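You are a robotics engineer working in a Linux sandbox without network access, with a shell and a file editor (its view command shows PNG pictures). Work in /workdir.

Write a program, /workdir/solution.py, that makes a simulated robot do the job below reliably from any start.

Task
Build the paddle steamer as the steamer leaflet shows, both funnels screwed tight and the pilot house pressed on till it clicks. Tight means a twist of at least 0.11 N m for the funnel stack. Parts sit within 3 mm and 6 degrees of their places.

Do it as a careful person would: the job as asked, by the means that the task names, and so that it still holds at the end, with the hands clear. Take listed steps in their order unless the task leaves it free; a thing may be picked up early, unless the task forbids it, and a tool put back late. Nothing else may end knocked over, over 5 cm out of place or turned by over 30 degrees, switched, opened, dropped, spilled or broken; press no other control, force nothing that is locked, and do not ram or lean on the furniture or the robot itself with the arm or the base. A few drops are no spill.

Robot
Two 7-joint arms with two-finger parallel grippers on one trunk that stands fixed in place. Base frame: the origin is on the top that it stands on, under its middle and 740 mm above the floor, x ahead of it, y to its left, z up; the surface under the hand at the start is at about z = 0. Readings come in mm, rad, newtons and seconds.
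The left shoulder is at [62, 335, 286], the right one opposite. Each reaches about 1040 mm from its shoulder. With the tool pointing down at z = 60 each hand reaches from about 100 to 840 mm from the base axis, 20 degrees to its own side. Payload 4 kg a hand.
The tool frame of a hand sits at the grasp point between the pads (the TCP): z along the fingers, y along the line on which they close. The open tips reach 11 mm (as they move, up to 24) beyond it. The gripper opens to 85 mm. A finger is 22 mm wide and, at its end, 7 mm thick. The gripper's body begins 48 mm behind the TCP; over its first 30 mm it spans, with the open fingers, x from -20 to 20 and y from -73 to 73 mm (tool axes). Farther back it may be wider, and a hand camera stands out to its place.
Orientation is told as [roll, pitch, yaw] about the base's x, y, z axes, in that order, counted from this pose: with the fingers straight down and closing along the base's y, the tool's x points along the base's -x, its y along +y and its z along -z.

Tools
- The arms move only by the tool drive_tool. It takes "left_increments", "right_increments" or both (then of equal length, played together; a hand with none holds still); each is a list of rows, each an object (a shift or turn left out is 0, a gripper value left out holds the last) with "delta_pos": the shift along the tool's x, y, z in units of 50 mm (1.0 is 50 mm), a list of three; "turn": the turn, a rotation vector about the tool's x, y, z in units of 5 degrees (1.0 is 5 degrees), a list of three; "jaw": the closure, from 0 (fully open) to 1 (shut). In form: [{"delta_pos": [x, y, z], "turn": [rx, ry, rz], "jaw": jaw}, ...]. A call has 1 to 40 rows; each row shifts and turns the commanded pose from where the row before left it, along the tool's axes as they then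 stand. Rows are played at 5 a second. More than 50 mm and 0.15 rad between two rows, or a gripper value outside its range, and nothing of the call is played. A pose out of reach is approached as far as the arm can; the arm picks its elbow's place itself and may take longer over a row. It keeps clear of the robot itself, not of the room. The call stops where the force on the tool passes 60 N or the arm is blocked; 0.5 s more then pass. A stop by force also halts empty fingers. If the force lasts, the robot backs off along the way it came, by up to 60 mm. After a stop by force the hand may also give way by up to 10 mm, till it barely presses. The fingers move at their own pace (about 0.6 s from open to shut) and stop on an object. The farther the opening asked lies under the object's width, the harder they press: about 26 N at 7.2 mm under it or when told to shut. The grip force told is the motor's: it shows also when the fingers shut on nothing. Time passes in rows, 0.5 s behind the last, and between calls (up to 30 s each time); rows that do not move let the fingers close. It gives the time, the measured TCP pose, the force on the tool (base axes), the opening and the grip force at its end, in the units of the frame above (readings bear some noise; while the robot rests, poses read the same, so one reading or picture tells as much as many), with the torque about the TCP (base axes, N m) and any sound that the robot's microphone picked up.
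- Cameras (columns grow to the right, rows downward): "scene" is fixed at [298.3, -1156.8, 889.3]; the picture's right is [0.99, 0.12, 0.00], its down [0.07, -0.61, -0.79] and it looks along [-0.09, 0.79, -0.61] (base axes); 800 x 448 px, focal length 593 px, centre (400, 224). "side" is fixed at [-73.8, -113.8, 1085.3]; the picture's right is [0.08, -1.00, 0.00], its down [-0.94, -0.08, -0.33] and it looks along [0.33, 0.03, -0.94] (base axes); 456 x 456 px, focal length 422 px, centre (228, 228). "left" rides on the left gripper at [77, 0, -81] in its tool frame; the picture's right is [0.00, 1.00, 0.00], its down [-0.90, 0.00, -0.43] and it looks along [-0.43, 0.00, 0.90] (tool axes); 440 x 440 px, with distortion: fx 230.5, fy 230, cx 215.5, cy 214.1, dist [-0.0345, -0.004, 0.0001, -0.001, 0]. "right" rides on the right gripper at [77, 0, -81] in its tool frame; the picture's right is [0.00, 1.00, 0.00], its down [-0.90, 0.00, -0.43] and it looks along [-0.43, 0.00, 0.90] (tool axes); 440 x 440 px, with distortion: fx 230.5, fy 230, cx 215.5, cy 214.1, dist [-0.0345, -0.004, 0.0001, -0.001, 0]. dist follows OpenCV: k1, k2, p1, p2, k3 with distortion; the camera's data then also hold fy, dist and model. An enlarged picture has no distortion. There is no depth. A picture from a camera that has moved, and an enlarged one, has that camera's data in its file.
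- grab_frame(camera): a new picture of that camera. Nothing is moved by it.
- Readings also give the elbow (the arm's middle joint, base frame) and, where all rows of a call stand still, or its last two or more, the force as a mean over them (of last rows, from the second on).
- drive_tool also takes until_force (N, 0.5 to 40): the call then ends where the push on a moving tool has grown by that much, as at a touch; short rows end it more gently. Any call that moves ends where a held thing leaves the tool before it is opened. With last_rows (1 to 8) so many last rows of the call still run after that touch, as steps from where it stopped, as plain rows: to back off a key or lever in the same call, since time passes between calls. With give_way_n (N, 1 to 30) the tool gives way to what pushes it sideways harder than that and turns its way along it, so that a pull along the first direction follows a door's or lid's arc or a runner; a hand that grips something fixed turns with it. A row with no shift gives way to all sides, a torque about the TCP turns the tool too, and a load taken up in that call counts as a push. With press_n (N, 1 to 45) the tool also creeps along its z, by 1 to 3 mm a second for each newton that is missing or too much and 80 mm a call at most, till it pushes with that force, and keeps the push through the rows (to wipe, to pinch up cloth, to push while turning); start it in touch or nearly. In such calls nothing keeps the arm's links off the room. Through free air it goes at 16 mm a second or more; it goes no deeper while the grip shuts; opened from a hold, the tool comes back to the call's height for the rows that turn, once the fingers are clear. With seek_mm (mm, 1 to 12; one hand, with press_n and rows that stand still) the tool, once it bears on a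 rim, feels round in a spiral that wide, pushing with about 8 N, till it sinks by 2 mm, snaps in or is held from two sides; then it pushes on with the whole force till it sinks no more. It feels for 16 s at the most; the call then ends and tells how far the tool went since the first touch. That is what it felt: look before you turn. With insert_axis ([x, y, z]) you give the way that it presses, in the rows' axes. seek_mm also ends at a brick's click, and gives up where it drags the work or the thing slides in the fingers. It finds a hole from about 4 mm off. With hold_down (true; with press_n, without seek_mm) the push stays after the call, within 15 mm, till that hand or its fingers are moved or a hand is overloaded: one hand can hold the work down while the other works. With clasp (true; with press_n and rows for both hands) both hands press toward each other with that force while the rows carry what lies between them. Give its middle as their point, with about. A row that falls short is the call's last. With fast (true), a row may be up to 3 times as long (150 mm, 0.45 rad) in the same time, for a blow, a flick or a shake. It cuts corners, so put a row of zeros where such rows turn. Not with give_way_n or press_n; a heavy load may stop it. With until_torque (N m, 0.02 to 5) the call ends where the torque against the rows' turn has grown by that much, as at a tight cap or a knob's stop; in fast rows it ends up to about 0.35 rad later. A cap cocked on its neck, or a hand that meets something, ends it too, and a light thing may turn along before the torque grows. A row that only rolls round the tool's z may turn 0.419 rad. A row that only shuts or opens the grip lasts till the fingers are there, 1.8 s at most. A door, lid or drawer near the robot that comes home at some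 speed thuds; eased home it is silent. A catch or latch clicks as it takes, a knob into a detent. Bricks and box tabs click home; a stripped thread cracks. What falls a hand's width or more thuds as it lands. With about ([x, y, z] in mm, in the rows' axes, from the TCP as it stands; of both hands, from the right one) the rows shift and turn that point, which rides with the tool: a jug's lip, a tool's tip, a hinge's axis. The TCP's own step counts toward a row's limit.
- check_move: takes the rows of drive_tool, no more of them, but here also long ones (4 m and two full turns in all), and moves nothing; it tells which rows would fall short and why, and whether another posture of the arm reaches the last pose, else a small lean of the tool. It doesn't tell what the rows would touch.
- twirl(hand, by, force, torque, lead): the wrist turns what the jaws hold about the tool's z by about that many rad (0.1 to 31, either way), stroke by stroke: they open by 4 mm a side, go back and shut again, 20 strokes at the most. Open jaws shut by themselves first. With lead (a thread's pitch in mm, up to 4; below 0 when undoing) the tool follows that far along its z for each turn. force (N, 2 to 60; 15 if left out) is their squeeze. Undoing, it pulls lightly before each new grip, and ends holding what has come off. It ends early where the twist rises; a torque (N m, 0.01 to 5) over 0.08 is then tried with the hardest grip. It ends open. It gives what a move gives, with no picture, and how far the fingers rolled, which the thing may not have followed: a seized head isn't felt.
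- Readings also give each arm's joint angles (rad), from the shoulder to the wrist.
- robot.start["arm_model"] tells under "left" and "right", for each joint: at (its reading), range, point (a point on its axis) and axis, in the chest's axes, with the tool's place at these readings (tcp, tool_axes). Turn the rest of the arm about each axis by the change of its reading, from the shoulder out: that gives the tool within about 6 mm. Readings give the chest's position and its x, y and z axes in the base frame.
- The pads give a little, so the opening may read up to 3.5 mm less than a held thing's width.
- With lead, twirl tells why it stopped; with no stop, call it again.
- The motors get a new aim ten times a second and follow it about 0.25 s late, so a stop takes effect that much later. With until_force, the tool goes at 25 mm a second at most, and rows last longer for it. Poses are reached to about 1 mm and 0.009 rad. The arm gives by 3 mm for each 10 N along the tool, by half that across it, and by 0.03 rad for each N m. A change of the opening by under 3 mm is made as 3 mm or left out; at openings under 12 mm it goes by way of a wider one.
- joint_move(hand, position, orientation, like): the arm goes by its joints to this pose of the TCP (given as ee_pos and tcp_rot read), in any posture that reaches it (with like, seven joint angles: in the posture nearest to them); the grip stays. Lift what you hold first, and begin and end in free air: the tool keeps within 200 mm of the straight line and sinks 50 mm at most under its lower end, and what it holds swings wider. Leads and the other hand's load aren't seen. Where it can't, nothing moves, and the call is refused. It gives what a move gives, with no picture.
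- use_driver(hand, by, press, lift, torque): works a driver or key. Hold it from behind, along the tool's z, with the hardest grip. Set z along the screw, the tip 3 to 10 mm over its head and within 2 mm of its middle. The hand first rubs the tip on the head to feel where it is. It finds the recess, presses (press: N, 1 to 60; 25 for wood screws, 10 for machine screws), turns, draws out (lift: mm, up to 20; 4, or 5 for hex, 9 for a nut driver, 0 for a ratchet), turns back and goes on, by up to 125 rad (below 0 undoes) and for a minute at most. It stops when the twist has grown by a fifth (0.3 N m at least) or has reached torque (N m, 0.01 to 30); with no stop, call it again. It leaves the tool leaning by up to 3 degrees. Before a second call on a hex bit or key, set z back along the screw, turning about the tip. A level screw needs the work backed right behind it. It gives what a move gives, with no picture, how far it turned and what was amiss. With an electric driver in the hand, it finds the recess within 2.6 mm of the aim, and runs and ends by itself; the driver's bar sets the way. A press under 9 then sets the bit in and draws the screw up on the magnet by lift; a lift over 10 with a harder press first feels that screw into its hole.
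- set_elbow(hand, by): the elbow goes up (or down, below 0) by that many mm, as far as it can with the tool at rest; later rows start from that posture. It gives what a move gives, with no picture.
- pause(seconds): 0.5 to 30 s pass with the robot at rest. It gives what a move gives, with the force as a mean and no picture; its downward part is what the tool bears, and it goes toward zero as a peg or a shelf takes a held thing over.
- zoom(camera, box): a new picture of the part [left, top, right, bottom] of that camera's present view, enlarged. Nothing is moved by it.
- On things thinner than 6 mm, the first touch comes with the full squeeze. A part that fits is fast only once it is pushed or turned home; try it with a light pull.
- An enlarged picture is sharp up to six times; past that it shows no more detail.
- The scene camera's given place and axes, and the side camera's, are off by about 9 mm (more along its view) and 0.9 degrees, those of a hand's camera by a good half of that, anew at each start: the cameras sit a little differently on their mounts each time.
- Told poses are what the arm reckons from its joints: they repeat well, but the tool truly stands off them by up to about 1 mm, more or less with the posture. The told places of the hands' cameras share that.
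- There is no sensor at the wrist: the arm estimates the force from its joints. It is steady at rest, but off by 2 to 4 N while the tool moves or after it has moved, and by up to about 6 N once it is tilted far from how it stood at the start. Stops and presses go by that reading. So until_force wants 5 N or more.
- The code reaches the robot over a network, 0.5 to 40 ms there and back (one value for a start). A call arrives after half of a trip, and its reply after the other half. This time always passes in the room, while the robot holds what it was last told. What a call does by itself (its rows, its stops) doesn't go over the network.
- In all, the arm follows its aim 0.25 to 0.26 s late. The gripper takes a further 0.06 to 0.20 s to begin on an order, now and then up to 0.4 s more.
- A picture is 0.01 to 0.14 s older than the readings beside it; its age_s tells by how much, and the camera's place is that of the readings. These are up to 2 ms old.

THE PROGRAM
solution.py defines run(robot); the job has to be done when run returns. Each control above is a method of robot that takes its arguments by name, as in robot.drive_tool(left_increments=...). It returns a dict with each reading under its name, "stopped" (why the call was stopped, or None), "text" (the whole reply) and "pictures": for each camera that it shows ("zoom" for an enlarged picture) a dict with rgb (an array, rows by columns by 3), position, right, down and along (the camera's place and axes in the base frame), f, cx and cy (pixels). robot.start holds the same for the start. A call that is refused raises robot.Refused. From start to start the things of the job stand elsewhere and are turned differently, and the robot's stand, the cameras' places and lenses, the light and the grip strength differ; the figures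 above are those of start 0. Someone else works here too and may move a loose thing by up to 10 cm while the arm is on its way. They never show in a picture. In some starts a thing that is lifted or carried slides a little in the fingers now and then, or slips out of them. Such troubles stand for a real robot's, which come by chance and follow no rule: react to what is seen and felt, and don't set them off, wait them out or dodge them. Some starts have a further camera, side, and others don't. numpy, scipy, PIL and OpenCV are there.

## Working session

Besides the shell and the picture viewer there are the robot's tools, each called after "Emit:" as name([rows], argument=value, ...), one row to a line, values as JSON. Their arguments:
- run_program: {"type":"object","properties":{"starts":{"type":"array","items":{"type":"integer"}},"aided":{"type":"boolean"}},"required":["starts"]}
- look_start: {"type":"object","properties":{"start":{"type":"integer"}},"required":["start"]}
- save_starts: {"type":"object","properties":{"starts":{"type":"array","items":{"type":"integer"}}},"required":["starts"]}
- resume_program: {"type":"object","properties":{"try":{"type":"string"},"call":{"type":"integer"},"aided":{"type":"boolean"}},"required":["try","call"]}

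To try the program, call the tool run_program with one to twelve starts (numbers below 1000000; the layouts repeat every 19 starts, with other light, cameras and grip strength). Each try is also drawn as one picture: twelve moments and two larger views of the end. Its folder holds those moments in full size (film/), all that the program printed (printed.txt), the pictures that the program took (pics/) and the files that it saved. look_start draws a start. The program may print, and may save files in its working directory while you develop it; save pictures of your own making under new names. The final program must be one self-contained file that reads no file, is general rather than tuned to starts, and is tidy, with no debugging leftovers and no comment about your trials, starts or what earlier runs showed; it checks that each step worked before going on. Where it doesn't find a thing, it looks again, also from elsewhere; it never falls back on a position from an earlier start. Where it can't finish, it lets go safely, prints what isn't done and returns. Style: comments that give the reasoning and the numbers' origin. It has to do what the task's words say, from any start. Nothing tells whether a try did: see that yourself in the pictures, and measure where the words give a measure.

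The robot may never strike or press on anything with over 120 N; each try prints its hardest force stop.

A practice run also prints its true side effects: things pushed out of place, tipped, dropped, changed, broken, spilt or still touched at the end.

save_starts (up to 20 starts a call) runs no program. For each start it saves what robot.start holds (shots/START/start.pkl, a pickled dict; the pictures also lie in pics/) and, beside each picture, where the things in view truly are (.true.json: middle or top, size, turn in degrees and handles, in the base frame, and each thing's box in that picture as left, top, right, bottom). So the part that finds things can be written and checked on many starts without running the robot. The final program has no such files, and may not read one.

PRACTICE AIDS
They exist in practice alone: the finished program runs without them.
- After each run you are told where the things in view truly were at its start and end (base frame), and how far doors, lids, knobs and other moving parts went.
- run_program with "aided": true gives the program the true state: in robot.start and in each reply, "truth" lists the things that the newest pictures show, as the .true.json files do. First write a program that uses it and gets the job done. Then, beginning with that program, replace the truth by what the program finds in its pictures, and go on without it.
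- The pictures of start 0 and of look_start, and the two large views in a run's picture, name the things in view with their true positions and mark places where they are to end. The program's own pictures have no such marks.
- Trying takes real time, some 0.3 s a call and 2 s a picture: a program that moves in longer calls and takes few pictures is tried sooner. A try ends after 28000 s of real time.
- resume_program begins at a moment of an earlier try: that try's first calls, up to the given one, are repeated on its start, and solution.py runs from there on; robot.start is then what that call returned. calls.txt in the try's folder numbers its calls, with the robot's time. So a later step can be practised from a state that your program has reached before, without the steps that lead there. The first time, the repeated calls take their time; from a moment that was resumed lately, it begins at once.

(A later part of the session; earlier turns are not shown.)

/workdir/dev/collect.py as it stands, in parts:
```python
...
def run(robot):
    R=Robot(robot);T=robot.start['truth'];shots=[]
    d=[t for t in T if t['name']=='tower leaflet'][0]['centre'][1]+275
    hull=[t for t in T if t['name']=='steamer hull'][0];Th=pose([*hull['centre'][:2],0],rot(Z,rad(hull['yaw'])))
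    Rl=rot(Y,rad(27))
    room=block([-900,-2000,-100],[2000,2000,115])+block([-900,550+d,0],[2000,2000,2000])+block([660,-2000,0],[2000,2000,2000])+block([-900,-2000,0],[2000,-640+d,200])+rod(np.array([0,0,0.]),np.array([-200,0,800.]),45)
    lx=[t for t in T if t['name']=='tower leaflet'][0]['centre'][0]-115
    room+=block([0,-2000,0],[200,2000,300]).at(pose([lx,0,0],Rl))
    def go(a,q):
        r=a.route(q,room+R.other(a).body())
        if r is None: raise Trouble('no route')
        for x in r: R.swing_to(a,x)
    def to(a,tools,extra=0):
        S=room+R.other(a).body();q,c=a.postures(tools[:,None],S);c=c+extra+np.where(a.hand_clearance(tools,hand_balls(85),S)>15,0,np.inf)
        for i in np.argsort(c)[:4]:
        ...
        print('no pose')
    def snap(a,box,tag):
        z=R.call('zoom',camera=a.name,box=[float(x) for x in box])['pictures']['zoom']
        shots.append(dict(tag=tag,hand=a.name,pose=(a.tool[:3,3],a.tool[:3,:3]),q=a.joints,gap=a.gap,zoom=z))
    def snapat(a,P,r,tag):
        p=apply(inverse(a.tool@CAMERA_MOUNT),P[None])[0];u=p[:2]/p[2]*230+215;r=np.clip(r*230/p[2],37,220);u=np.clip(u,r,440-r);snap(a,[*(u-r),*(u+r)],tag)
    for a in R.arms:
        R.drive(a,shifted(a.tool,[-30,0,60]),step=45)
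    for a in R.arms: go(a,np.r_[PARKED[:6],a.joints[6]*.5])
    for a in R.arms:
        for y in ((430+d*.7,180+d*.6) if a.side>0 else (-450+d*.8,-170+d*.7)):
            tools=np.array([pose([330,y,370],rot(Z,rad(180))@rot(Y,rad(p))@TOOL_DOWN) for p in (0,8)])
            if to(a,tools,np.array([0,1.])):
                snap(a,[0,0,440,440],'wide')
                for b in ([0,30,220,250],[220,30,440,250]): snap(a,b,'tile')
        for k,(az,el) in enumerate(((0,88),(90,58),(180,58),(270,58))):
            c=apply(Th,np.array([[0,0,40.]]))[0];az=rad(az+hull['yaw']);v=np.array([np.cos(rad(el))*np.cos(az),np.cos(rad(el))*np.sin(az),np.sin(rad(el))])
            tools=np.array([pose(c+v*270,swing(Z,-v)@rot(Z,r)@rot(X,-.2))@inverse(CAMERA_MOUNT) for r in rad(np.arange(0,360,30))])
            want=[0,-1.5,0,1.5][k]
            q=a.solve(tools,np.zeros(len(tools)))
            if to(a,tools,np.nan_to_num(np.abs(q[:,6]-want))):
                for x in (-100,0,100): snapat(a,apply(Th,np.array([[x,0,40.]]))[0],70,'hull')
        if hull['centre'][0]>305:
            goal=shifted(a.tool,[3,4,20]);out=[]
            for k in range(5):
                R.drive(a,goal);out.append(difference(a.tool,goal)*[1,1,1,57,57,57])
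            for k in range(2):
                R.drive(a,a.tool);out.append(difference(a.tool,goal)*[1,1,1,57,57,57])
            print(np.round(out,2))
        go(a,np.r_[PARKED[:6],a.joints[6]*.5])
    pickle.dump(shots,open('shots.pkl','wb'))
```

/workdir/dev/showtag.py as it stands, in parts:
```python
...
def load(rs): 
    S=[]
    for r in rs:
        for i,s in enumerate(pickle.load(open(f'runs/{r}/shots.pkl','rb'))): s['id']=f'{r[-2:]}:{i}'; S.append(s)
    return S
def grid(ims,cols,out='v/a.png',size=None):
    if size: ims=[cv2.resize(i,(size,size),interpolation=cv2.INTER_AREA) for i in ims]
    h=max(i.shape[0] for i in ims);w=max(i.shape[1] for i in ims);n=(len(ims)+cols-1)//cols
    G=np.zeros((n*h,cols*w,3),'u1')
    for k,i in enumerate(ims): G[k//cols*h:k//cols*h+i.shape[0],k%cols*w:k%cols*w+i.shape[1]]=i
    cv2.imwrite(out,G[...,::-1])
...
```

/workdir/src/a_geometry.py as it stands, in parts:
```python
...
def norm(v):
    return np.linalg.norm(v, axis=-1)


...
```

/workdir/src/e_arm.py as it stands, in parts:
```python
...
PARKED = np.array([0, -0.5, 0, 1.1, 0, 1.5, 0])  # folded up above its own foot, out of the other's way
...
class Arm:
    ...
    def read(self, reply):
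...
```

```bash
cd /workdir && cat dev/meas.py dev/meas_models.py dev/showtag.py dev/mont.py dev/m3.py; ls runs/007_start19 runs/007_start19/*/ | head -80; cat shots/0/pics/000_scene.true.json | head -60
```

```text
import sys,pickle,inspect;sys.path.insert(0,'dev')
for f in ('src/a_geometry.py','src/b_shape.py','dev/meas_models.py'): exec(open(f).read())
from showtag import grid
np.set_printoptions(precision=2,suppress=True,linewidth=200)
OFF=0.5
class V:
    def __init__(s,sh):
        c=sh['zoom'];s.rgb=c['rgb'];s.f=c['f'];s.c=np.array([c['cx'],c['cy']])-OFF;s.hand=sh['hand'];s.tag=sh['tag'];s.gap=sh['gap']
        s.told=pose(c['position'],Rotation.from_matrix(np.c_[c['right'],c['down'],c['along']]).as_matrix());s.tool=pose(*sh['pose']);s.q=np.array(sh['q'])
        s.key=(s.hand,*np.round(s.q,1)); s.img=cv2.GaussianBlur(s.rgb.astype('f4'),(0,0),.8)@np.array([[.33,.33,.33],[.9,-.9,0],[.45,.45,-.9]],'f4').T
    def proj(s,T,P):
        p=apply(inverse(T),P);return p[:,:2]/p[:,2:]*s.f+s.c,p
def fingers(tool,g):
    return sum((block([-15,min(s*(g/2-3),s*80),-90],[15,max(s*(g/2-3),s*80),14]) for s in (-1,1)),block([-25,-50,-100],[25,50,-45])).at(tool)
def search(v,Tc,sh,T,span,extra=None):
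    P,t,o,col=sh.contour(apply(inverse(T),Tc[None,:3,3])[0]);Pw=apply(T,P);tw=t@T[:3,:3].T
    u,p=v.proj(Tc,Pw);d=v.proj(Tc,Pw+.1*tw)[0]-u;ok=(p[:,2]>30)&(u>6).all(1)&(u<434).all(1)&(norm(d)*p[:,2]/v.f>.03)&~fingers(v.tool,v.gap).hide(Tc[:3,3],Pw)
    P,Pw,u,p,d=P[ok],Pw[ok],u[ok],p[ok],unit(d[ok]);n=d[:,::-1]*[1,-1];mm=p[:,2]/v.f
    if len(P)<3: return None
    L=int(max(3,span/np.median(mm)));k=np.arange(-L-2,L+3)
    xy=(u[:,None,None]+k[:,None,None]*n[:,None,None]+np.array([-2,0,2])[:,None]*d[:,None,None]).reshape(len(u),-1,2).astype('f4')
    pr=cv2.remap(v.img,xy,None,cv2.INTER_LINEAR,borderMode=cv2.BORDER_REPLICATE).reshape(len(u),len(k),3,3).mean(2)
    g=norm(pr[:,2:]-pr[:,:-2]);c=g[:,1:-1];pk=(c>=g[:,2:])&(c>g[:,:-2]);sc=np.minimum(c,25)*pk*np.exp(-.5*(k[2:-2]/(.6*L))**2)
    i=sc.argmax(1);r=np.arange(len(u));a,b,cc=g[r,i],g[r,i+1],g[r,i+2];off=k[2:-2][i]+.5*(a-cc)/np.minimum(a-2*b+cc,-1e-6)*pk[r,i]
    w=np.clip((b-3)/10,0,1)*pk[r,i]
    G=np.c_[n,-(n*p[:,:2]/p[:,2:]).sum(1)]
    return dict(P=P,Pw=Pw,p=p,G=G,Gw=G@Tc[:3,:3].T,r=off*mm,w=w,u=u,m=u+off[:,None]*n,mm=mm,idx=ok)
def bundle(objs,views,cam,sta,spans,free_cam=True,sig=(.4,.001),verbose=False):
    keys=sorted({v.key for o in objs for v in o['views']});hands=['left','right']
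    for k in keys: sta.setdefault(k,np.zeros(6))
    n=6*(len(objs)+2+len(keys))
    for span in spans:
        H=np.zeros((n,n));b=np.zeros(n)
        for i,o in enumerate(objs):
            rs=[]
            for v in o['views']:
                Tc=campose(v,cam,sta);m=search(v,Tc,o['shape'],o['T'],span)
                if m is None: continue
                Jo=np.c_[m['Gw'],np.cross(m['Pw']-o['T'][:3,3],m['Gw'])];Jc=-np.c_[m['G'],np.cross(m['p'],m['G'])]
                Js=-np.c_[m['Gw'],np.cross(m['Pw']-v.tool[:3,3],m['Gw'])]
                J=np.c_[Jo,Jc,Js];s=max(.15,span/4);w=m['w']/(1+(m['r']/s)**2)/(.3**2+(m['mm']*.7)**2+s*s)
                ix=np.r_[6*i+np.arange(6),6*(len(objs)+hands.index(v.hand))+np.arange(6),6*(len(objs)+2+keys.index(v.key))+np.arange(6)]
                H[np.ix_(ix,ix)]+=J.T@(J*w[:,None]);b[ix]+=J.T@(w*m['r']);rs.append(np.abs(m['r'][m['w']>.5]))
            H[6*i:6*i+6,6*i:6*i+6]+=np.diag([1e-2]*3+[10]*3);o['med']=np.median(np.concatenate(rs))
        for j,h in enumerate(hands):
            a=6*(len(objs)+j);W=1/np.array([5]*3+[.01]*3)**2;H[a:a+6,a:a+6]+=np.diag(W)*(1 if free_cam else 1e9);b[a:a+6]-=W*cam[h]
        for j,k in enumerate(keys):
            a=6*(len(objs)+2+j);W=1/np.repeat(sig,3)**2;H[a:a+6,a:a+6]+=np.diag(W);b[a:a+6]-=W*sta[k]
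        x=np.linalg.solve(H,b).reshape(-1,6)
        for i,o in enumerate(objs): o['T']=nudged(o['T'],x[i])
        for j,h in enumerate(hands): cam[h]=cam[h]+x[len(objs)+j]
        for j,k in enumerate(keys): sta[k]=sta[k]+x[len(objs)+2+j]
        if verbose: print(span,[round(o['med'],2) for o in objs],cam['left']*[1,1,1,57,57,57],cam['right']*[1,1,1,57,57,57])
def campose(v,cam,sta):
    return nudged(v.tool,sta.get(v.key,np.zeros(6)))@inverse(v.tool)@v.told@nudged(np.eye(4),cam[v.hand])
def draw(v,cam,sta,o,span=1,k=1):
    im=cv2.resize((255*(v.rgb/255.)**.75).astype('u1'),None,fx=k,fy=k,interpolation=2);m=search(v,campose(v,cam,sta),o['shape'],o['T'],span)
    if m:
        for u in m['u']: cv2.circle(im,tuple(int(x) for x in ((u+.5)*k-.5)*16),18,(0,255,255),-1,cv2.LINE_AA,4)
    return im
MODELS={'steamer hull':m_hull,'saloon block':m_saloon,'promenade deck':m_deck,'berth block':m_berth,'steamer roof':m_roof,'paddle wheel':m_wheel,'toy barrel':m_barrel,'toy flagstaff':m_flag,'funnel stack':m_funnel,'pilot house':m_house}
def loadrun(s):
    import json
    S=pickle.load(open(f'runs/006_start{s}/shots.pkl','rb'));T=json.load(open(f'shots/{s}/pics/000_scene.true.json'))['things'];objs=[];VV=[V(x) for x in S]
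    for t in T:
        if t['name'] not in MODELS: continue
        sh=Shape(*MODELS[t['name']]());c=np.array(t['centre']);R=rot(Z,rad(t['yaw']));vs=[]
        for v in VV:
            if v.tag==t['name'] or ('hull' in v.tag and 'hull' in t['name']):
                u,_=v.proj(v.told,c[None])
                if 'hull' in v.tag or np.abs(u-220).max()<150: vs.append(v)
        objs.append(dict(name=t['name'],shape=sh,T=pose(c-R@sh.middle,R),views=vs,truth=t))
    return objs
from scipy.spatial import cKDTree
def defaults(f): return {k:float(p.default) for k,p in inspect.signature(f).parameters.items()}
def fitparams(f,par,items,span,fixed=()):
    names=[k for k in par if k not in fixed];sh=Shape(*f(**par));sp=[Shape(*f(**{**par,k:par[k]+.05})) for k in names]
    n=len(names)+6*len(items);H=np.zeros((n,n));b=np.zeros(n)
    for i,(o,cam,sta) in enumerate(items):
        for v in o['views']:
            Tc=campose(v,cam,sta);m=search(v,Tc,sh,o['T'],span)
            if m is None: continue
            eye=apply(inverse(o['T']),Tc[None,:3,3])[0];Go=m['Gw']@o['T'][:3,:3];J=np.zeros((len(Go),n))
            for k,s2 in enumerate(sp):
                P2=s2.contour(eye)[0];d,j=cKDTree(P2).query(m['P']);J[:,k]=((P2[j]-m['P'])*Go).sum(1)/.05*(d<.3)
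            a=len(names)+6*i;J[:,a:a+6]=np.c_[m['Gw'],np.cross(m['Pw']-o['T'][:3,3],m['Gw'])]
            s=max(.15,span/4);w=m['w']/(1+(m['r']/s)**2)/(.3**2+(m['mm']*.7)**2+s*s);H+=J.T@(J*w[:,None]);b+=J.T@(w*m['r'])
    H+=np.eye(n)*1.;x=np.linalg.solve(H,b)
    for k,nm in enumerate(names): par[nm]+=np.clip(1.3*x[k],-span,span)
    sh=Shape(*f(**par))
    for i,(o,_,_) in enumerate(items): o['T']=nudged(o['T'],x[len(names)+6*i:][:6]);o['shape']=sh
GREEN,BOARD,BLUE,WHITE,WOOD,ORANGE,YELLOW,RED,BROWN,BLACK,PANE,HOLE=range(12)
ALONG_Y=rot(X,-np.pi/2)   # z -> y
def holes(xs,r,h): return [p for x in xs for z in (0,h) for p in turned(HOLE,[(z-.05,r),(z+.05,r)],x,paint=True)]
def panes(xs,hw,y,z0,z1): return [box(PANE,x-hw,x+hw,s*y-.05,s*y+.05,z0,z1,paint=True) for x in xs for s in (-1,1)]
def m_hull(H=22,slot=-90,inner=25,bow0=88,p0=-55,p1=-5,pr=5,ptop=108,pch=2.5,ptr=3.5,sx=105,sy=16,sr=10.3,gx=144,gr=3,gh=9,gch=1.5,gtr=2,ax=-134,fl=14,fi=4,fh=14,fy0=25,fy1=38,fth=19,ft0=7,ft1=13,W=38):
    P=[box(BLUE,slot,bow0,-W,W,0,H),Piece(BLUE,bow0,0,0,H,160-bow0,W,True)]
    for s in (-1,1):
        P+=[box(BLUE,-160,slot,s*inner,s*W,0,H)]+turned(HOLE,[(H-.05,sr),(H+.05,sr)],sx,s*sy,paint=True)
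        for k in (-1,1): P+=[Piece(WOOD,ax+k*(fi+fl)/2,s*(fy0+fy1)/2,H,H+fth,(fl-fi)/2,(fy1-fy0)/2,False,taper=((ft1-ft0)/(fl-fi),1))]
    for x in (p0,p1): P+=turned(WOOD,[(H,pr),(ptop-pch,pr),(ptop,ptr)],x)
    return P+turned(WOOD,[(H,gr),(H+gh-gch,gr),(H+gh,gtr)],gx),3
def m_saloon(x0=-70,W=26,H=30,h0=-50,h1=0,hr=5.5,w0=-55,wd=22,ww=6,z0=12,z1=23,L=140):
    return [box(WHITE,x0,x0+L,-W,W,0,H)]+holes((h0,h1),hr,H)+panes(w0+wd*np.arange(6),ww,W,z0,z1),3
def m_berth(x0=-62,W=21,H=26,h0=-47,h1=3,hr=5.5,w0=-48,wd=24,ww=6,z0=9,z1=19,L=124):
    return [box(YELLOW,x0,x0+L,-W,W,0,H)]+holes((h0,h1),hr,H)+panes(w0+wd*np.arange(5),ww,W,z0,z1),3
def m_deck(W=30,H=8,h0=-55,h1=-5,hr=5.5,e=24,x1=82.5):
    return [box(ORANGE,-82.5,x1-e,-W,W,0,H),Piece(ORANGE,x1-e,0,0,H,e,W,True)]+holes((h0,h1),hr,H),3
def m_roof(W=28,H=8,h0=-52,h1=-2,hr=5.5,e=22,x1=75,gx=46,gr=4,gh=9,gch=1.5,gtr=2.7):
    return [box(RED,-75,x1-e,-W,W,0,H),Piece(RED,x1-e,0,0,H,e,W,True)]+holes((h0,h1),hr,H)+turned(WOOD,[(H,gr),(H+gh-gch,gr),(H+gh,gtr)],gx),3
def m_wheel(R=25,t=2,w=22,hub=11,ar=3.5,al=38,atr=2.7):
    P=turned(RED,[(-w,hub),(w,hub)],axes=ALONG_Y)+turned(WOOD,[(-al,atr),(-al+1,ar),(-w,ar)],axes=ALONG_Y)+turned(WOOD,[(w,ar),(al-1,ar),(al,atr)],axes=ALONG_Y)
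    return P+[box(RED,-R,R,-w,w,-t,t,axes=rot(Y,rad(22.5+45*k))) for k in range(4)],2
def m_barrel(re=8.3,r1=9.3,h0=6,h1=8.3,r2=10.3,r3=10.7,rm=11,rh0=10.4,rh1=10.8,z1=14):
    return turned(BROWN,[(-15,re),(-z1,r1),(-h1,r2)])+turned(BLACK,[(-h1,rh0),(-h0,rh1)])+turned(BROWN,[(-h0,r3),(0,rm),(h0,r3)])+turned(BLACK,[(h0,rh1),(h1,rh0)])+turned(BROWN,[(h1,r2),(z1,r1),(15,re)]),1.5
def m_funnel(r=11,b0=35,b1=41,rb=11.1,f0=45,f1=49,rc=13,f2=52,rt=12,H=53,hr=5.3):
    return turned(BLACK,[(0,r),(b0,r)])+turned(RED,[(b0,rb),(b1,rb)])+turned(BLACK,[(b1,r),(f0,r),(f1,rc),(f2,rc),(H,rt)])+turned(HOLE,[(-.05,hr),(.05,hr)],paint=True),1.5
def m_house(w=13,h=26,W=15,H=30,ww=9,z0=13,z1=22,hr=4.3):
    P=[box(WHITE,-w,w,-w,w,0,h),box(RED,-W,W,-W,W,h,H)]+turned(HOLE,[(-.05,hr),(.05,hr)],paint=True)
    return P+[box(PANE,-ww,ww,w-.05,w+.05,z0,z1,paint=True,axes=rot(Z,k*np.pi/2)) for k in range(4)],1.5
def m_flag(r=7,h=16,h2=18,r2=4,pr=3,H=70,f0=52,f1=68,fl=24,t=1,hr=3.4,ptr=2.4):
    return turned(WOOD,[(0,r),(h,r),(h2,r2),(h2,pr),(H-1,pr),(H,ptr)])+[box(RED,f0,f1,-t,t,pr,fl,taper=(0.02,1),axes=rot(Y,-np.pi/2))]+turned(HOLE,[(-.05,hr),(.05,hr)],paint=True),1.5
import pickle,sys,numpy as np,cv2
def load(rs): 
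    S=[]
    for r in rs:
        for i,s in enumerate(pickle.load(open(f'runs/{r}/shots.pkl','rb'))): s['id']=f'{r[-2:]}:{i}'; S.append(s)
    return S
def grid(ims,cols,out='v/a.png',size=None):
    if size: ims=[cv2.resize(i,(size,size),interpolation=cv2.INTER_AREA) for i in ims]
    h=max(i.shape[0] for i in ims);w=max(i.shape[1] for i in ims);n=(len(ims)+cols-1)//cols
    G=np.zeros((n*h,cols*w,3),'u1')
    for k,i in enumerate(ims): G[k//cols*h:k//cols*h+i.shape[0],k%cols*w:k%cols*w+i.shape[1]]=i
    cv2.imwrite(out,G[...,::-1])
if __name__=='__main__':
    S=load(['006_start18','006_start9']); ims=[]
    for s in S:
        if any(t in s['tag'] for t in sys.argv[3:]):
            im=(255*(s['zoom']['rgb']/255.)**0.75).astype('u1'); cv2.putText(im,s['id'],(5,25),0,.8,(255,255,0),2); ims.append(im)
    grid(ims,int(sys.argv[1]),size=int(sys.argv[2]))
import sys
from PIL import Image
out=sys.argv[1]; cols=int(sys.argv[2]); sc=float(sys.argv[3]); fs=sys.argv[4:]
ims=[Image.open(f).convert('RGB') for f in fs]
ims=[i.resize((int(i.width*sc),int(i.height*sc)),Image.LANCZOS) for i in ims]
w=max(i.width for i in ims);h=max(i.height for i in ims)
im=Image.new('RGB',(w*cols,h*((len(ims)+cols-1)//cols)))
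for k,i in enumerate(ims): im.paste(i,((k%cols)*w,(k//cols)*h))
im.save(out)
exec(open('dev/meas.py').read())
PAR,Q=pickle.load(open('dev/m2.pkl','rb'))
SM=('paddle wheel','toy barrel','toy flagstaff','funnel stack','pilot house')
items={n:[] for n in SM}
def score(o,cam,sta,span):
    t=0
    for v in o['views']:
        m=search(v,campose(v,cam,sta),o['shape'],o['T'],span)
        if m: t+=(m['w']*np.exp(-.5*(m['r']/(span/2))**2)).mean()
    return t
for s in (9,18):
    objs=loadrun(s);_,cam,sta=Q[s]
    for o in objs:
        if o['name'] not in SM: continue
        o['views']=[v for v in o['views'] if not(s==9 and v.rgb[...,0].mean()>1.6*v.rgb[...,2].mean() and ('funnel' in v.tag or 'house' in v.tag))]
        t=o['truth'];c=np.array(t['centre'])
        if t['tilt']>30:
            hy=[rot(Z,rad(a))@rot(Y,rad(t['tilt']))@rot(Z,rad(b)) for a in range(0,360,8) for b in ((90,-90,70,-70,110,-110) if 'flag' in o['name'] else (0,))]
        else: hy=[rot(Z,rad(t['yaw']+a)) for a in ((0,180) if 'flag' in o['name'] else (0,))]
        sc=[]
        for R in hy: o['T']=pose(c-R@o['shape'].middle,R);sc.append(score(o,cam,sta,2.))
        R=hy[int(np.argmax(sc))];o['T']=pose(c-R@o['shape'].middle,R)
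        bundle([o],None,dict(cam),sta,[3,3,2,2,1.5,1.5],free_cam=False,sig=(.3,.0005));items[o['name']].append((o,cam,sta))
ims=[]
for n in SM:
    par=defaults(MODELS[n])
    for span in (2.5,2,2,1.5,1.5,1,1,1,.7,.7):
        fitparams(MODELS[n],par,items[n],span,fixed=('H',))
        for o,cam,sta in items[n]: bundle([o],None,dict(cam),sta,[span],free_cam=False,sig=(.4,.0005))
    PAR[n]=par;print(n,{k:round(float(v),2) for k,v in par.items()})
    for o,cam,sta in items[n]: print('  ',round(o['med'],3),apply(o['T'],o['shape'].middle[None]),Rotation.from_matrix(o['T'][:3,:3]).as_euler('ZYZ',degrees=True),o['truth']['centre'],o['truth']['yaw'],o['truth']['tilt'])
    for o,cam,sta in (items[n][0],items[n][-1]): ims+=[draw(v,cam,sta,o) for v in o['views'][:3:2]]
grid(ims,5,size=360)
pickle.dump((PAR,{n:[(o['T'],o['truth']) for o,_,_ in items[n]] for n in SM}),open('dev/m3.pkl','wb'))
runs/007_start19:
calls.txt
film
film.png
pics
printed.txt
shots.pkl
solution.py

runs/007_start19/film/:
00_0s.png
01_6s.png
02_14s.png
03_25s.png
04_38s.png
05_44s.png
06_49s.png
07_55s.png
08_62s.png
09_77s.png
10_82s.png
11_87s.png

runs/007_start19/pics/:
000_left.json
000_left.png
000_right.json
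000_right.png
000_scene.json
000_scene.png
000_side.json
000_side.png
008_zoom.json
008_zoom.png
009_zoom.json
009_zoom.png
010_zoom.json
010_zoom.png
012_zoom.json
012_zoom.png
013_zoom.json
013_zoom.png
014_zoom.json
014_zoom.png
017_zoom.json
017_zoom.png
018_zoom.json
018_zoom.png
019_zoom.json
019_zoom.png
022_zoom.json
022_zoom.png
023_zoom.json
023_zoom.png
024_zoom.json
024_zoom.png
026_zoom.json
026_zoom.png
027_zoom.json
027_zoom.png
028_zoom.json
028_zoom.png
031_zoom.json
031_zoom.png
032_zoom.json
032_zoom.png
033_zoom.json
033_zoom.png
047_zoom.json
047_zoom.png
048_zoom.json
048_zoom.png
049_zoom.json
049_zoom.png
051_zoom.json
051_zoom.png
052_zoom.json
052_zoom.png
053_zoom.json
053_zoom.png
{"time_s": 0.0, "things": [{"name": "steamer hull", "centre": [313.0, -46.0, 54.0], "size": [320.0, 76.0, 108.0], "yaw": -171.0, "tilt": 0, "foot_top_z": [0.0, 108.0], "box": [402, 192, 540, 241]}, {"name": "saloon block", "centre": [179.0, 346.0, 24.0], "size": [140.0, 52.0, 30.0], "yaw": -79.0, "tilt": 0, "foot_top_z": [9.0, 39.0], "box": [418, 120, 441, 153]}, {"name": "promenade deck", "centre": [300.0, 271.0, 21.0], "size": [165.0, 60.0, 8.0], "yaw": -93.0, "tilt": 0, "foot_top_z": [17.0, 25.0], "box": [456, 137, 483, 171]}, {"name": "berth block", "centre": [211.0, -451.0, 22.0], "size": [124.0, 42.0, 26.0], "yaw": -110.0, "tilt": 0, "foot_top_z": [9.0, 35.0], "box": [379, 320, 430, 384]}, {"name": "steamer roof", "centre": [313.0, -361.0, 26.0], "size": [150.0, 56.0, 17.0], "yaw": -95.0, "tilt": 0, "foot_top_z": [17.0, 34.0], "box": [444, 291, 482, 352]}, {"name": "paddle wheel", "centre": [419.0, 279.0, 33.0], "size": [48.0, 76.0, 48.0], "yaw": 34.0, "tilt": 0, "foot_top_z": [9.0, 57.0], "box": [501, 140, 525, 163]}, {"name": "toy barrel", "centre": [330.0, 400.0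, 24.0], "size": [22.0, 22.0, 30.0], "yaw": -171.0, "tilt": 0, "foot_top_z": [9.0, 39.0], "box": [478, 125, 486, 137]}, {"name": "toy barrel", "centre": [201.0, 228.0, 24.0], "size": [22.0, 22.0, 30.0], "yaw": -26.0, "tilt": 0, "foot_top_z": [9.0, 39.0], "box": [429, 152, 437, 164]}, {"name": "toy flagstaff", "centre": [328.0, -252.0, 44.0], "size": [31.0, 14.0, 70.0], "yaw": -172.0, "tilt": 0, "foot_top_z": [9.0, 79.0], "box": [465, 262, 482, 290]}, {"name": "funnel stack", "centre": [274.0, -229.0, 20.0], "size": [26.0, 26.0, 53.0], "yaw": 165.0, "tilt": 91, "foot_top_z": [4.0, 36.0], "box": [439, 262, 456, 286]}, {"name": "funnel stack", "centre": [436.0, -267.0, 21.0], "size": [26.0, 26.0, 53.0], "yaw": 160.0, "tilt": 87, "foot_top_z": [2.0, 39.0], "box": [514, 281, 536, 306]}, {"name": "pilot house", "centre": [346.0, -515.0, 14.0], "size": [30.0, 30.0, 30.0], "yaw": -161.0, "tilt": 86, "foot_top_z": [-2.0, 30.0], "box": [467, 378, 488, 401]}, {"name": "tower leaflet", "centre": [604.0, -275.0, 133.0], "size": [420.0, 193.0, 265.0], "yaw": -90.0, "tilt": 0, "foot_top_z": [0.0, 265.0], "box": [553, 149, 705, 405]}, {"name": "steamer leaflet", "centre": [604.0, 185.0, 133.0], "size": [420.0, 193.0, 265.0], "yaw": -90.0, "tilt": 0, "foot_top_z": [0.0, 265.0], "box": [542, 101, 646, 232]}, {"name": "fittings board", "centre": [319.0, -357.0, 9.0], "size": [260.0, 280.0, 17.0], "yaw": -95.0, "tilt": 0, "foot_top_z": [0.0, 17.0], "box": [381, 271, 539, 393]}, {"name": "long notched log", "centre": [477.0, -751.0, 145.0], "size": [190.0, 14.0, 20.0], "yaw": -90.0, "tilt": 0, "foot_top_z": [135.0, 155.0], "box": [569, 423, 584, 448]}]}
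```

View /workdir/start0/pics/000_scene.png

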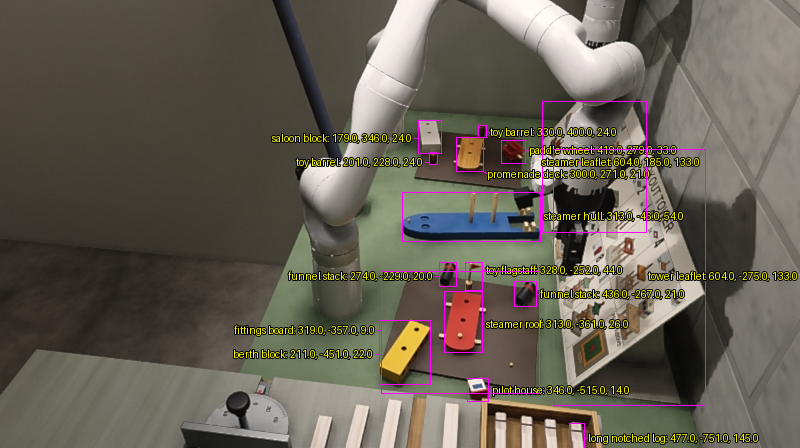

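```bash
cd /workdir && cat > dev/showsurvey.py <<'E'
import sys,pickle;sys.path.insert(0,'dev')
from showtag import *
tag=sys.argv[1];cols=int(sys.argv[2]);size=int(sys.argv[3])
ims=[]
for s in load(sys.argv[4:]):
    if s['tag']==tag:
        im=s['zoom']['rgb'].copy();cv2.putText(im,s['id']+s['hand'][0],(5,25),0,.8,(255,255,0),2);ims.append(im)
grid(ims,cols,size=size)
E
python dev/showsurvey.py wide 4 400 007_start19 007_start20 007_start28; cat runs/007_start19/printed.txt | head -30; python -c "
import pickle
P,_=pickle.load(open('dev/m3.pkl','rb'))
for k,v in P.items(): print(k,{a:round(float(b),2) for a,b in v.items()})"
```

```text
[[-0.4  -0.4   0.3   0.08  0.06 -0.06]
 [-0.5  -0.5   0.2  -0.07  0.09  0.06]
 [ 0.8   0.    0.1  -0.07  0.09  0.06]
 [-0.7  -0.2  -1.3   0.04  0.1  -0.  ]
 [ 0.4   1.3   1.    0.12 -0.41  0.03]
 [ 0.3   1.2   0.9   0.16 -0.38  0.  ]
 [ 0.3   1.2   0.9   0.16 -0.38  0.  ]]
[[-0.3  -0.2   0.4   0.08 -0.08  0.02]
 [-0.3  -0.2  -0.6   0.    0.    0.  ]
 [ 0.8   0.    0.2   0.    0.    0.  ]
 [-0.4  -0.1   0.1   0.    0.    0.  ]
 [-0.3  -0.1   0.2   0.    0.    0.  ]
 [-0.3  -0.1   0.1   0.    0.    0.  ]
 [-0.3  -0.1   0.1   0.    0.    0.  ]]
steamer hull {'H': 23.58, 'slot': -92.32, 'inner': 24.27, 'bow0': 87.39, 'p0': -54.17, 'p1': -2.1, 'pr': 4.96, 'ptop': 108.13, 'pch': 3.44, 'ptr': 3.47, 'sx': 106.02, 'sy': 16.0, 'sr': 10.14, 'gx': 144.12, 'gr': 2.89, 'gh': 8.81, 'gch': 0.79, 'gtr': 2.99, 'ax': -135.35, 'fl': 13.75, 'fi': 3.54, 'fh': 14.0, 'fy0': 24.03, 'fy1': 38.01, 'fth': 17.01, 'ft0': 6.63, 'ft1': 13.37, 'W': 38.05}
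saloon block {'x0': -70.0, 'W': 25.94, 'H': 29.48, 'h0': -47.03, 'h1': 5.02, 'hr': 5.4, 'w0': -55.12, 'wd': 22.06, 'ww': 6.01, 'z0': 12.47, 'z1': 24.53, 'L': 140.0}
promenade deck {'W': 30.07, 'H': 7.97, 'h0': -49.43, 'h1': -7.54, 'hr': 5.15, 'e': 18.38, 'x1': 82.5}
berth block {'x0': -62.0, 'W': 21.0, 'H': 25.55, 'h0': -46.01, 'h1': 6.04, 'hr': 5.35, 'w0': -48.08, 'wd': 24.07, 'ww': 5.52, 'z0': 10.49, 'z1': 20.65, 'L': 124.0}
steamer roof {'W': 28.11, 'H': 7.92, 'h0': -50.95, 'h1': 1.05, 'hr': 5.11, 'e': 17.2, 'x1': 75.0, 'gx': 47.04, 'gr': 3.92, 'gh': 7.69, 'gch': 0.06, 'gtr': 3.98}
paddle wheel {'R': 24.88, 't': 1.88, 'w': 21.91, 'hub': 12.22, 'ar': 2.96, 'al': 38.1, 'atr': 2.12}
toy barrel {'re': 8.51, 'r1': 9.42, 'h0': 5.95, 'h1': 8.07, 'r2': 10.07, 'r3': 10.66, 'rm': 11.43, 'rh0': 10.12, 'rh1': 10.68, 'z1': 14.07}
toy flagstaff {'r': 6.99, 'h': 16.02, 'h2': 19.19, 'r2': 2.45, 'pr': 2.45, 'H': 70.0, 'f0': 52.5, 'f1': 68.0, 'fl': 23.72, 't': 0.98, 'hr': 3.24, 'ptr': 2.37}
funnel stack {'r': 11.02, 'b0': 36.07, 'b1': 42.17, 'rb': 11.15, 'f0': 42.2, 'f1': 49.84, 'rc': 12.96, 'f2': 52.2, 'rt': 12.62, 'H': 53.0, 'hr': 5.34}
pilot house {'w': 13.0, 'h': 25.62, 'W': 14.8, 'H': 30.0, 'ww': 9.07, 'z0': 11.79, 'z1': 22.02, 'hr': 4.93}
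```

View /workdir/v/a.png

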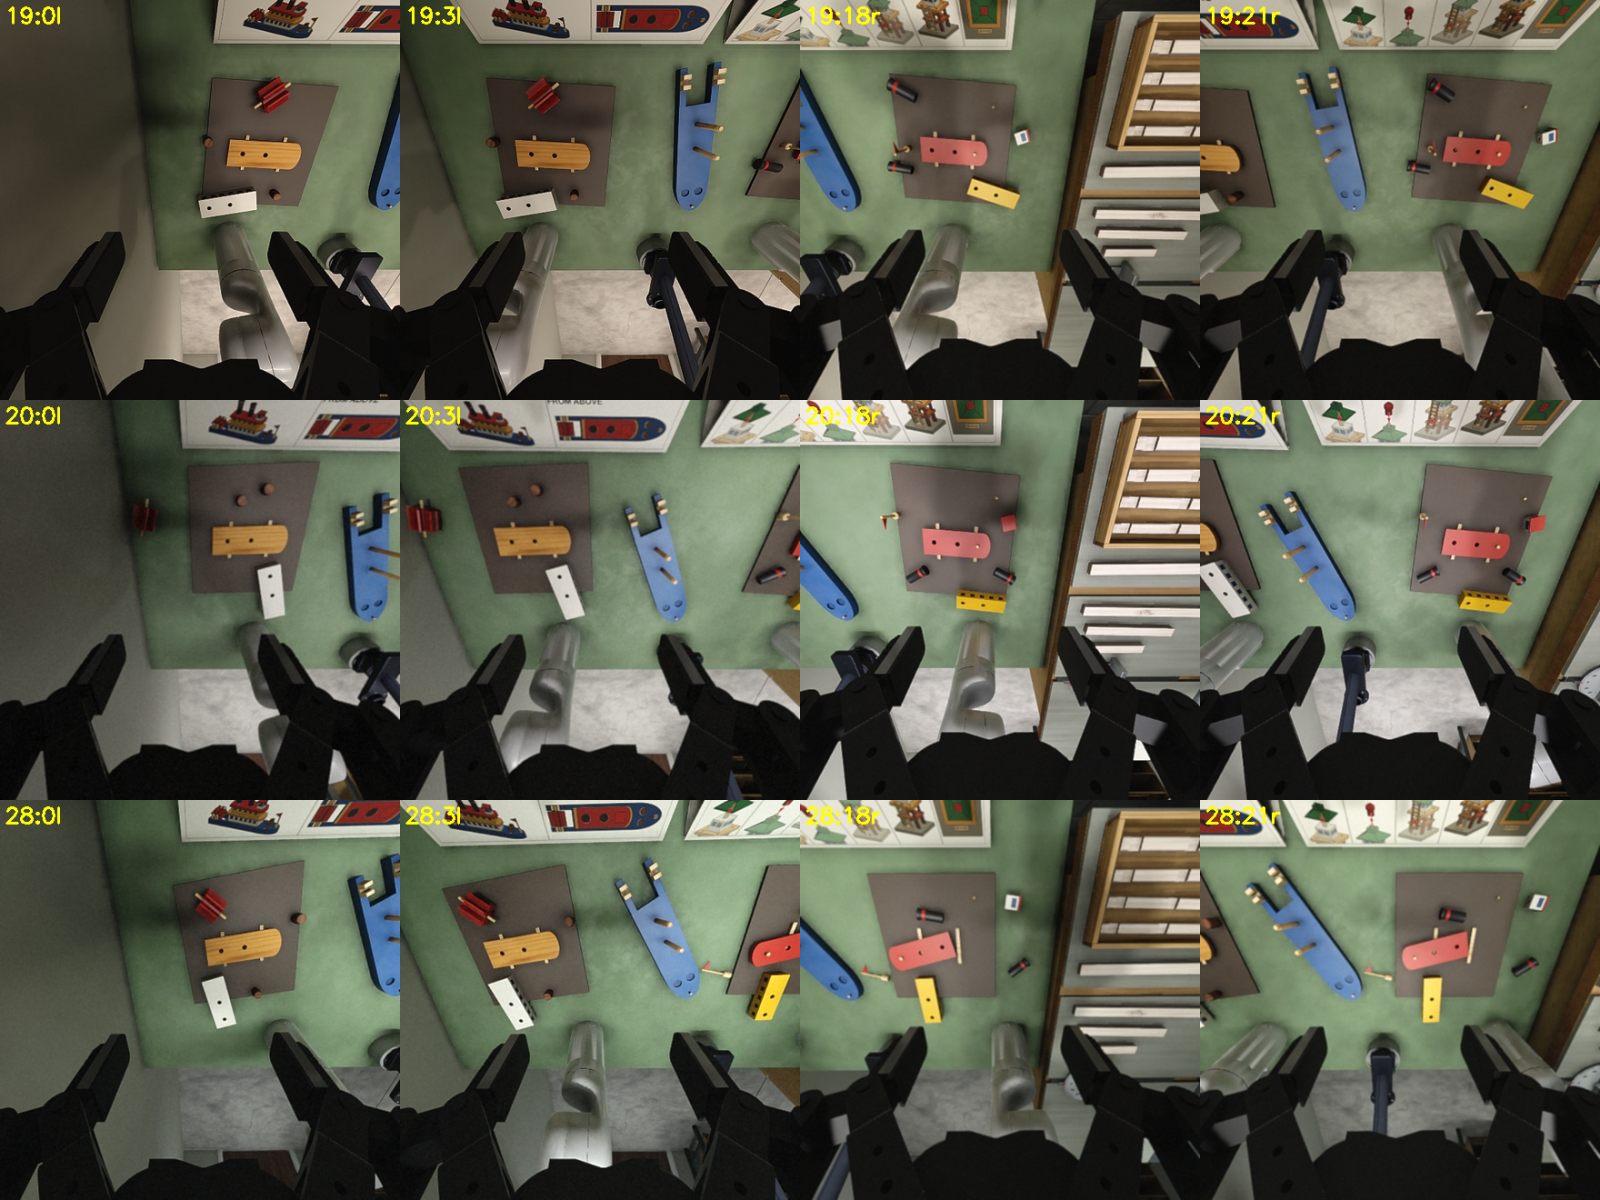

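```bash
cd /workdir && python - <<'E'
import pickle,json,numpy as np
for s in range(19):
    S=pickle.load(open(f'shots/{s}/start.pkl','rb'))
    T=json.load(open(f'shots/{s}/pics/000_scene.true.json'))['things']
    l=[t for t in T if 'leaflet' in t['name']]
    print(s,np.round(S['left_ee_pos']),np.round(S['left_elbow']),np.round(S['right_ee_pos']),np.round(S['right_elbow']),[t['centre'][:2] for t in l],list(S['pictures']))
E
cat runs/007_start19/calls.txt | cut -c1-110 | head -24; python -c "
import json;print(json.load(open('runs/007_start19/pics/008_zoom.json')))"
```

```text
0 [538.  71. 294.] [293. 266. 630.] [ 466. -394.  248.] [ 245. -184.  635.] [[604.0, -275.0], [604.0, 185.0]] ['scene', 'right', 'left', 'side']
1 [452.  86. 303.] [218. 287. 674.] [ 530. -286.  257.] [ 269. -449.  632.] [[604.0, -175.0], [600.0, 309.0]] ['scene', 'right', 'left', 'side']
2 [440. 318. 267.] [205. 521. 632.] [450. -91. 282.] [ 230. -301.  670.] [[584.0, 386.0], [604.0, -75.0]] ['scene', 'right', 'left', 'side']
3 [543.  -9. 307.] [299. 188. 602.] [ 428. -413.  308.] [ 150. -287.  695.] [[595.0, 199.0], [604.0, -275.0]] ['scene', 'right', 'left', 'side']
4 [553. 448. 257.] [294. 282. 633.] [ 448. -102.  250.] [ 235. -305.  668.] [[596.0, 329.0], [604.0, -125.0]] ['scene', 'right', 'left', 'side']
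5 [441. 130. 300.] [201. 319. 682.] [ 486. -244.  258.] [ 244. -425.  653.] [[604.0, -175.0], [604.0, 285.0]] ['scene', 'right', 'left', 'side']
6 [428. 170. 252.] [199. 347. 683.] [ 426. -172.  318.] [ 180. -358.  688.] [[604.0, 285.0], [604.0, -175.0]] ['scene', 'right', 'left', 'side']
7 [478. 259. 251.] [222. 409. 666.] [ 435. -148.  354.] [ 184. -336.  688.] [[545.0, 357.0], [554.0, -125.0]] ['scene', 'right', 'left', 'side']
8 [542.  37. 328.] [294. 229. 621.] [ 423. -341.  285.] [ 210. -572.  596.] [[604.0, -225.0], [590.0, 280.0]] ['scene', 'right', 'left', 'side']
9 [430. 333. 277.] [171. 498. 656.] [372. -54. 328.] [ 155. -275.  692.] [[604.0, 385.0], [604.0, -75.0]] ['scene', 'right', 'left', 'side']
10 [416. 196. 327.] [144. 341. 698.] [ 425. -177.  302.] [ 181. -361.  688.] [[604.0, -175.0], [604.0, 285.0]] ['scene', 'right', 'left', 'side']
11 [541. -52. 339.] [320. 157. 569.] [ 477. -450.  316.] [ 229. -261.  665.] [[604.0, -275.0]] ['scene', 'right', 'left', 'side']
12 [376. -11. 269.] [182. 218. 673.] [ 450. -498.  311.] [ 203. -314.  681.] [] ['scene', 'right', 'left', 'side']
13 [480. 256. 246.] [229. 413. 662.] [ 448. -103.  288.] [ 223. -309.  673.] [[604.0, 335.0], [604.0, -125.0]] ['scene', 'right', 'left', 'side']
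14 [376.  16. 270.] [174. 236. 680.] [ 504. -422.  280.] [ 249. -250.  654.] [[604.0, -275.0], [586.0, 168.0]] ['scene', 'right', 'left', 'side']
15 [216. 632. 288.] [ 57. 382. 703.] [377.   1. 311.] [ 166. -226.  679.] [[604.0, -75.0]] ['scene', 'right', 'left', 'side']
16 [503. 374. 342.] [212. 258. 672.] [374. -38. 353.] [ 150. -256.  690.] [[604.0, 385.0], [604.0, -75.0]] ['scene', 'right', 'left', 'side']
17 [442. 128. 320.] [198. 320. 683.] [ 460. -289.  308.] [ 231. -505.  628.] [[604.0, -275.0], [592.0, 203.0]] ['scene', 'right', 'left', 'side']
18 [480. 254. 257.] [221. 401. 668.] [ 448. -107.  252.] [ 232. -309.  669.] [[604.0, -75.0], [604.0, 385.0]] ['scene', 'right', 'left', 'side']
1 0.9 s drive_tool
2 1.9 s drive_tool
3 6.0 s joint_move
4 10.5 s joint_move
5 13.6 s joint_move
6 13.6 s zoom
7 13.7 s zoom
8 13.7 s zoom
9 16.9 s joint_move
10 17.0 s zoom
11 17.0 s zoom
12 17.0 s zoom
13 20.4 s joint_move
14 20.4 s zoom
15 20.5 s zoom
16 20.5 s zoom
17 25.4 s joint_move
18 25.5 s zoom
19 25.5 s zoom
20 25.6 s zoom
21 28.2 s joint_move
22 28.3 s zoom
23 28.3 s zoom
24 28.4 s zoom
{'position': [406.5, 431.8, 451.3], 'right': [-0.0014, -1.0, 0.0016], 'down': [-0.9025, 0.0019, 0.4306], 'along': [-0.4306, -0.0008, -0.9025], 'f': 206.1, 'cx': 213.2, 'cy': 213.0, 'age_s': 0.038}
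```

```bash
cd /workdir && python - <<'E'
s=open('dev/collect.py').read()
s=s.replace("((430+d*.7,180+d*.6) if a.side>0 else (-450+d*.8,-170+d*.7))","((410,170) if a.side>0 else (-370,-100))")
s=s.replace("                snap(a,[0,0,440,440],'wide')\n","")
s=s.replace("[0,30,220,250],[220,30,440,250]","[0,15,225,240],[215,15,440,240]")
i=s.index("        if hull['centre'][0]>305");j=s.index("        go(a,np.r_[PARKED[:6],a.joints[6]*.5])\n    pickle")
s=s[:i]+s[j:]
s=s.replace("d=[t for t in T if t['name']=='tower leaflet'][0]['centre'][1]+275","d=[0,100,200,0,150,100,100,150,50,200,100,0,0,150,0,200,200,0,200][LAY(T)]")
s=s.replace("lx=[t for t in T if t['name']=='tower leaflet'][0]['centre'][0]-115","lx=440 if LAY(T)==7 else 485")
s=s.replace("pickle.dump(shots,","pickle.dump(T,open('truth.pkl','wb'));pickle.dump(shots,")
import json
H=[]
for k in range(19):
    T=json.load(open(f'shots/{k}/pics/000_scene.true.json'))['things']+json.load(open(f'shots/{k}/pics/000_side.true.json'))['things']
    h=[t for t in T if t['name']=='steamer hull'][0];H.append(h['centre'][:2]+[h['yaw']])
    print(k,H[-1],{t['name']:t['centre'][:2] for t in T if 'board' in t['name'] or 'tower' in t['name']})
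s+=f"\ndef LAY(T):\n    h=[t for t in T if t['name']=='steamer hull'][0]\n    return int(np.argmin(norm(np.array({H})-(h['centre'][:2]+[h['yaw']]))))\n"
open('dev/collect.py','w').write(s)
E
cat src/a_geometry.py src/e_arm.py dev/collect.py > solution.py
```

```text
0 [313.0, -46.0, -171.0] {'tower leaflet': [604.0, -275.0], 'fittings board': [319.0, -357.0]}
1 [267.0, 79.0, -157.0] {'tower leaflet': [604.0, -175.0], 'fittings board': [329.0, -286.0]}
2 [266.0, 126.0, 30.0] {'tower leaflet': [604.0, -75.0], 'deck board': [320.0, 429.0], 'fittings board': [299.0, -184.0]}
3 [265.0, -18.0, -121.0] {'tower leaflet': [604.0, -275.0], 'fittings board': [312.0, -373.0]}
4 [308.0, 94.0, 29.0] {'tower leaflet': [604.0, -125.0], 'fittings board': [336.0, -194.0], 'deck board': [301.0, 470.0]}
5 [274.0, 35.0, -158.0] {'tower leaflet': [604.0, -175.0], 'fittings board': [317.0, -255.0], 'deck board': [321.0, 374.0]}
6 [267.0, 60.0, 159.0] {'tower leaflet': [604.0, -175.0], 'deck board': [329.0, 365.0], 'fittings board': [330.0, -281.0]}
7 [224.0, 123.0, 153.0] {'tower leaflet': [554.0, -125.0], 'deck board': [268.0, 410.0], 'fittings board': [275.0, -197.0]}
8 [259.0, 10.0, -156.0] {'tower leaflet': [604.0, -225.0], 'fittings board': [319.0, -315.0]}
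9 [324.0, 147.0, -148.0] {'deck board': [317.0, 469.0], 'tower leaflet': [604.0, -75.0], 'fittings board': [325.0, -165.0]}
10 [255.0, 72.0, 19.0] {'tower leaflet': [604.0, -175.0], 'fittings board': [316.0, -278.0], 'deck board': [336.0, 376.0]}
11 [244.0, -80.0, -23.0] {'tower leaflet': [604.0, -275.0]}
12 [300.0, -44.0, -86.0] {}
13 [314.0, 134.0, -128.0] {'tower leaflet': [604.0, -125.0], 'fittings board': [313.0, -230.0], 'deck board': [300.0, 454.0]}
14 [295.0, -8.0, 36.0] {'tower leaflet': [604.0, -275.0], 'fittings board': [327.0, -366.0]}
15 [303.0, 165.0, 32.0] {'deck board': [315.0, 512.0], 'tower leaflet': [604.0, -75.0], 'fittings board': [319.0, -203.0]}
16 [288.0, 149.0, 28.0] {'tower leaflet': [604.0, -75.0], 'fittings board': [317.0, -151.0], 'deck board': [325.0, 460.0]}
17 [272.0, -48.0, 119.0] {'tower leaflet': [604.0, -275.0], 'fittings board': [319.0, -378.0], 'deck board': [313.0, 277.0]}
18 [275.0, 140.0, -29.0] {'tower leaflet': [604.0, -75.0], 'fittings board': [327.0, -201.0], 'deck board': [331.0, 495.0]}
```

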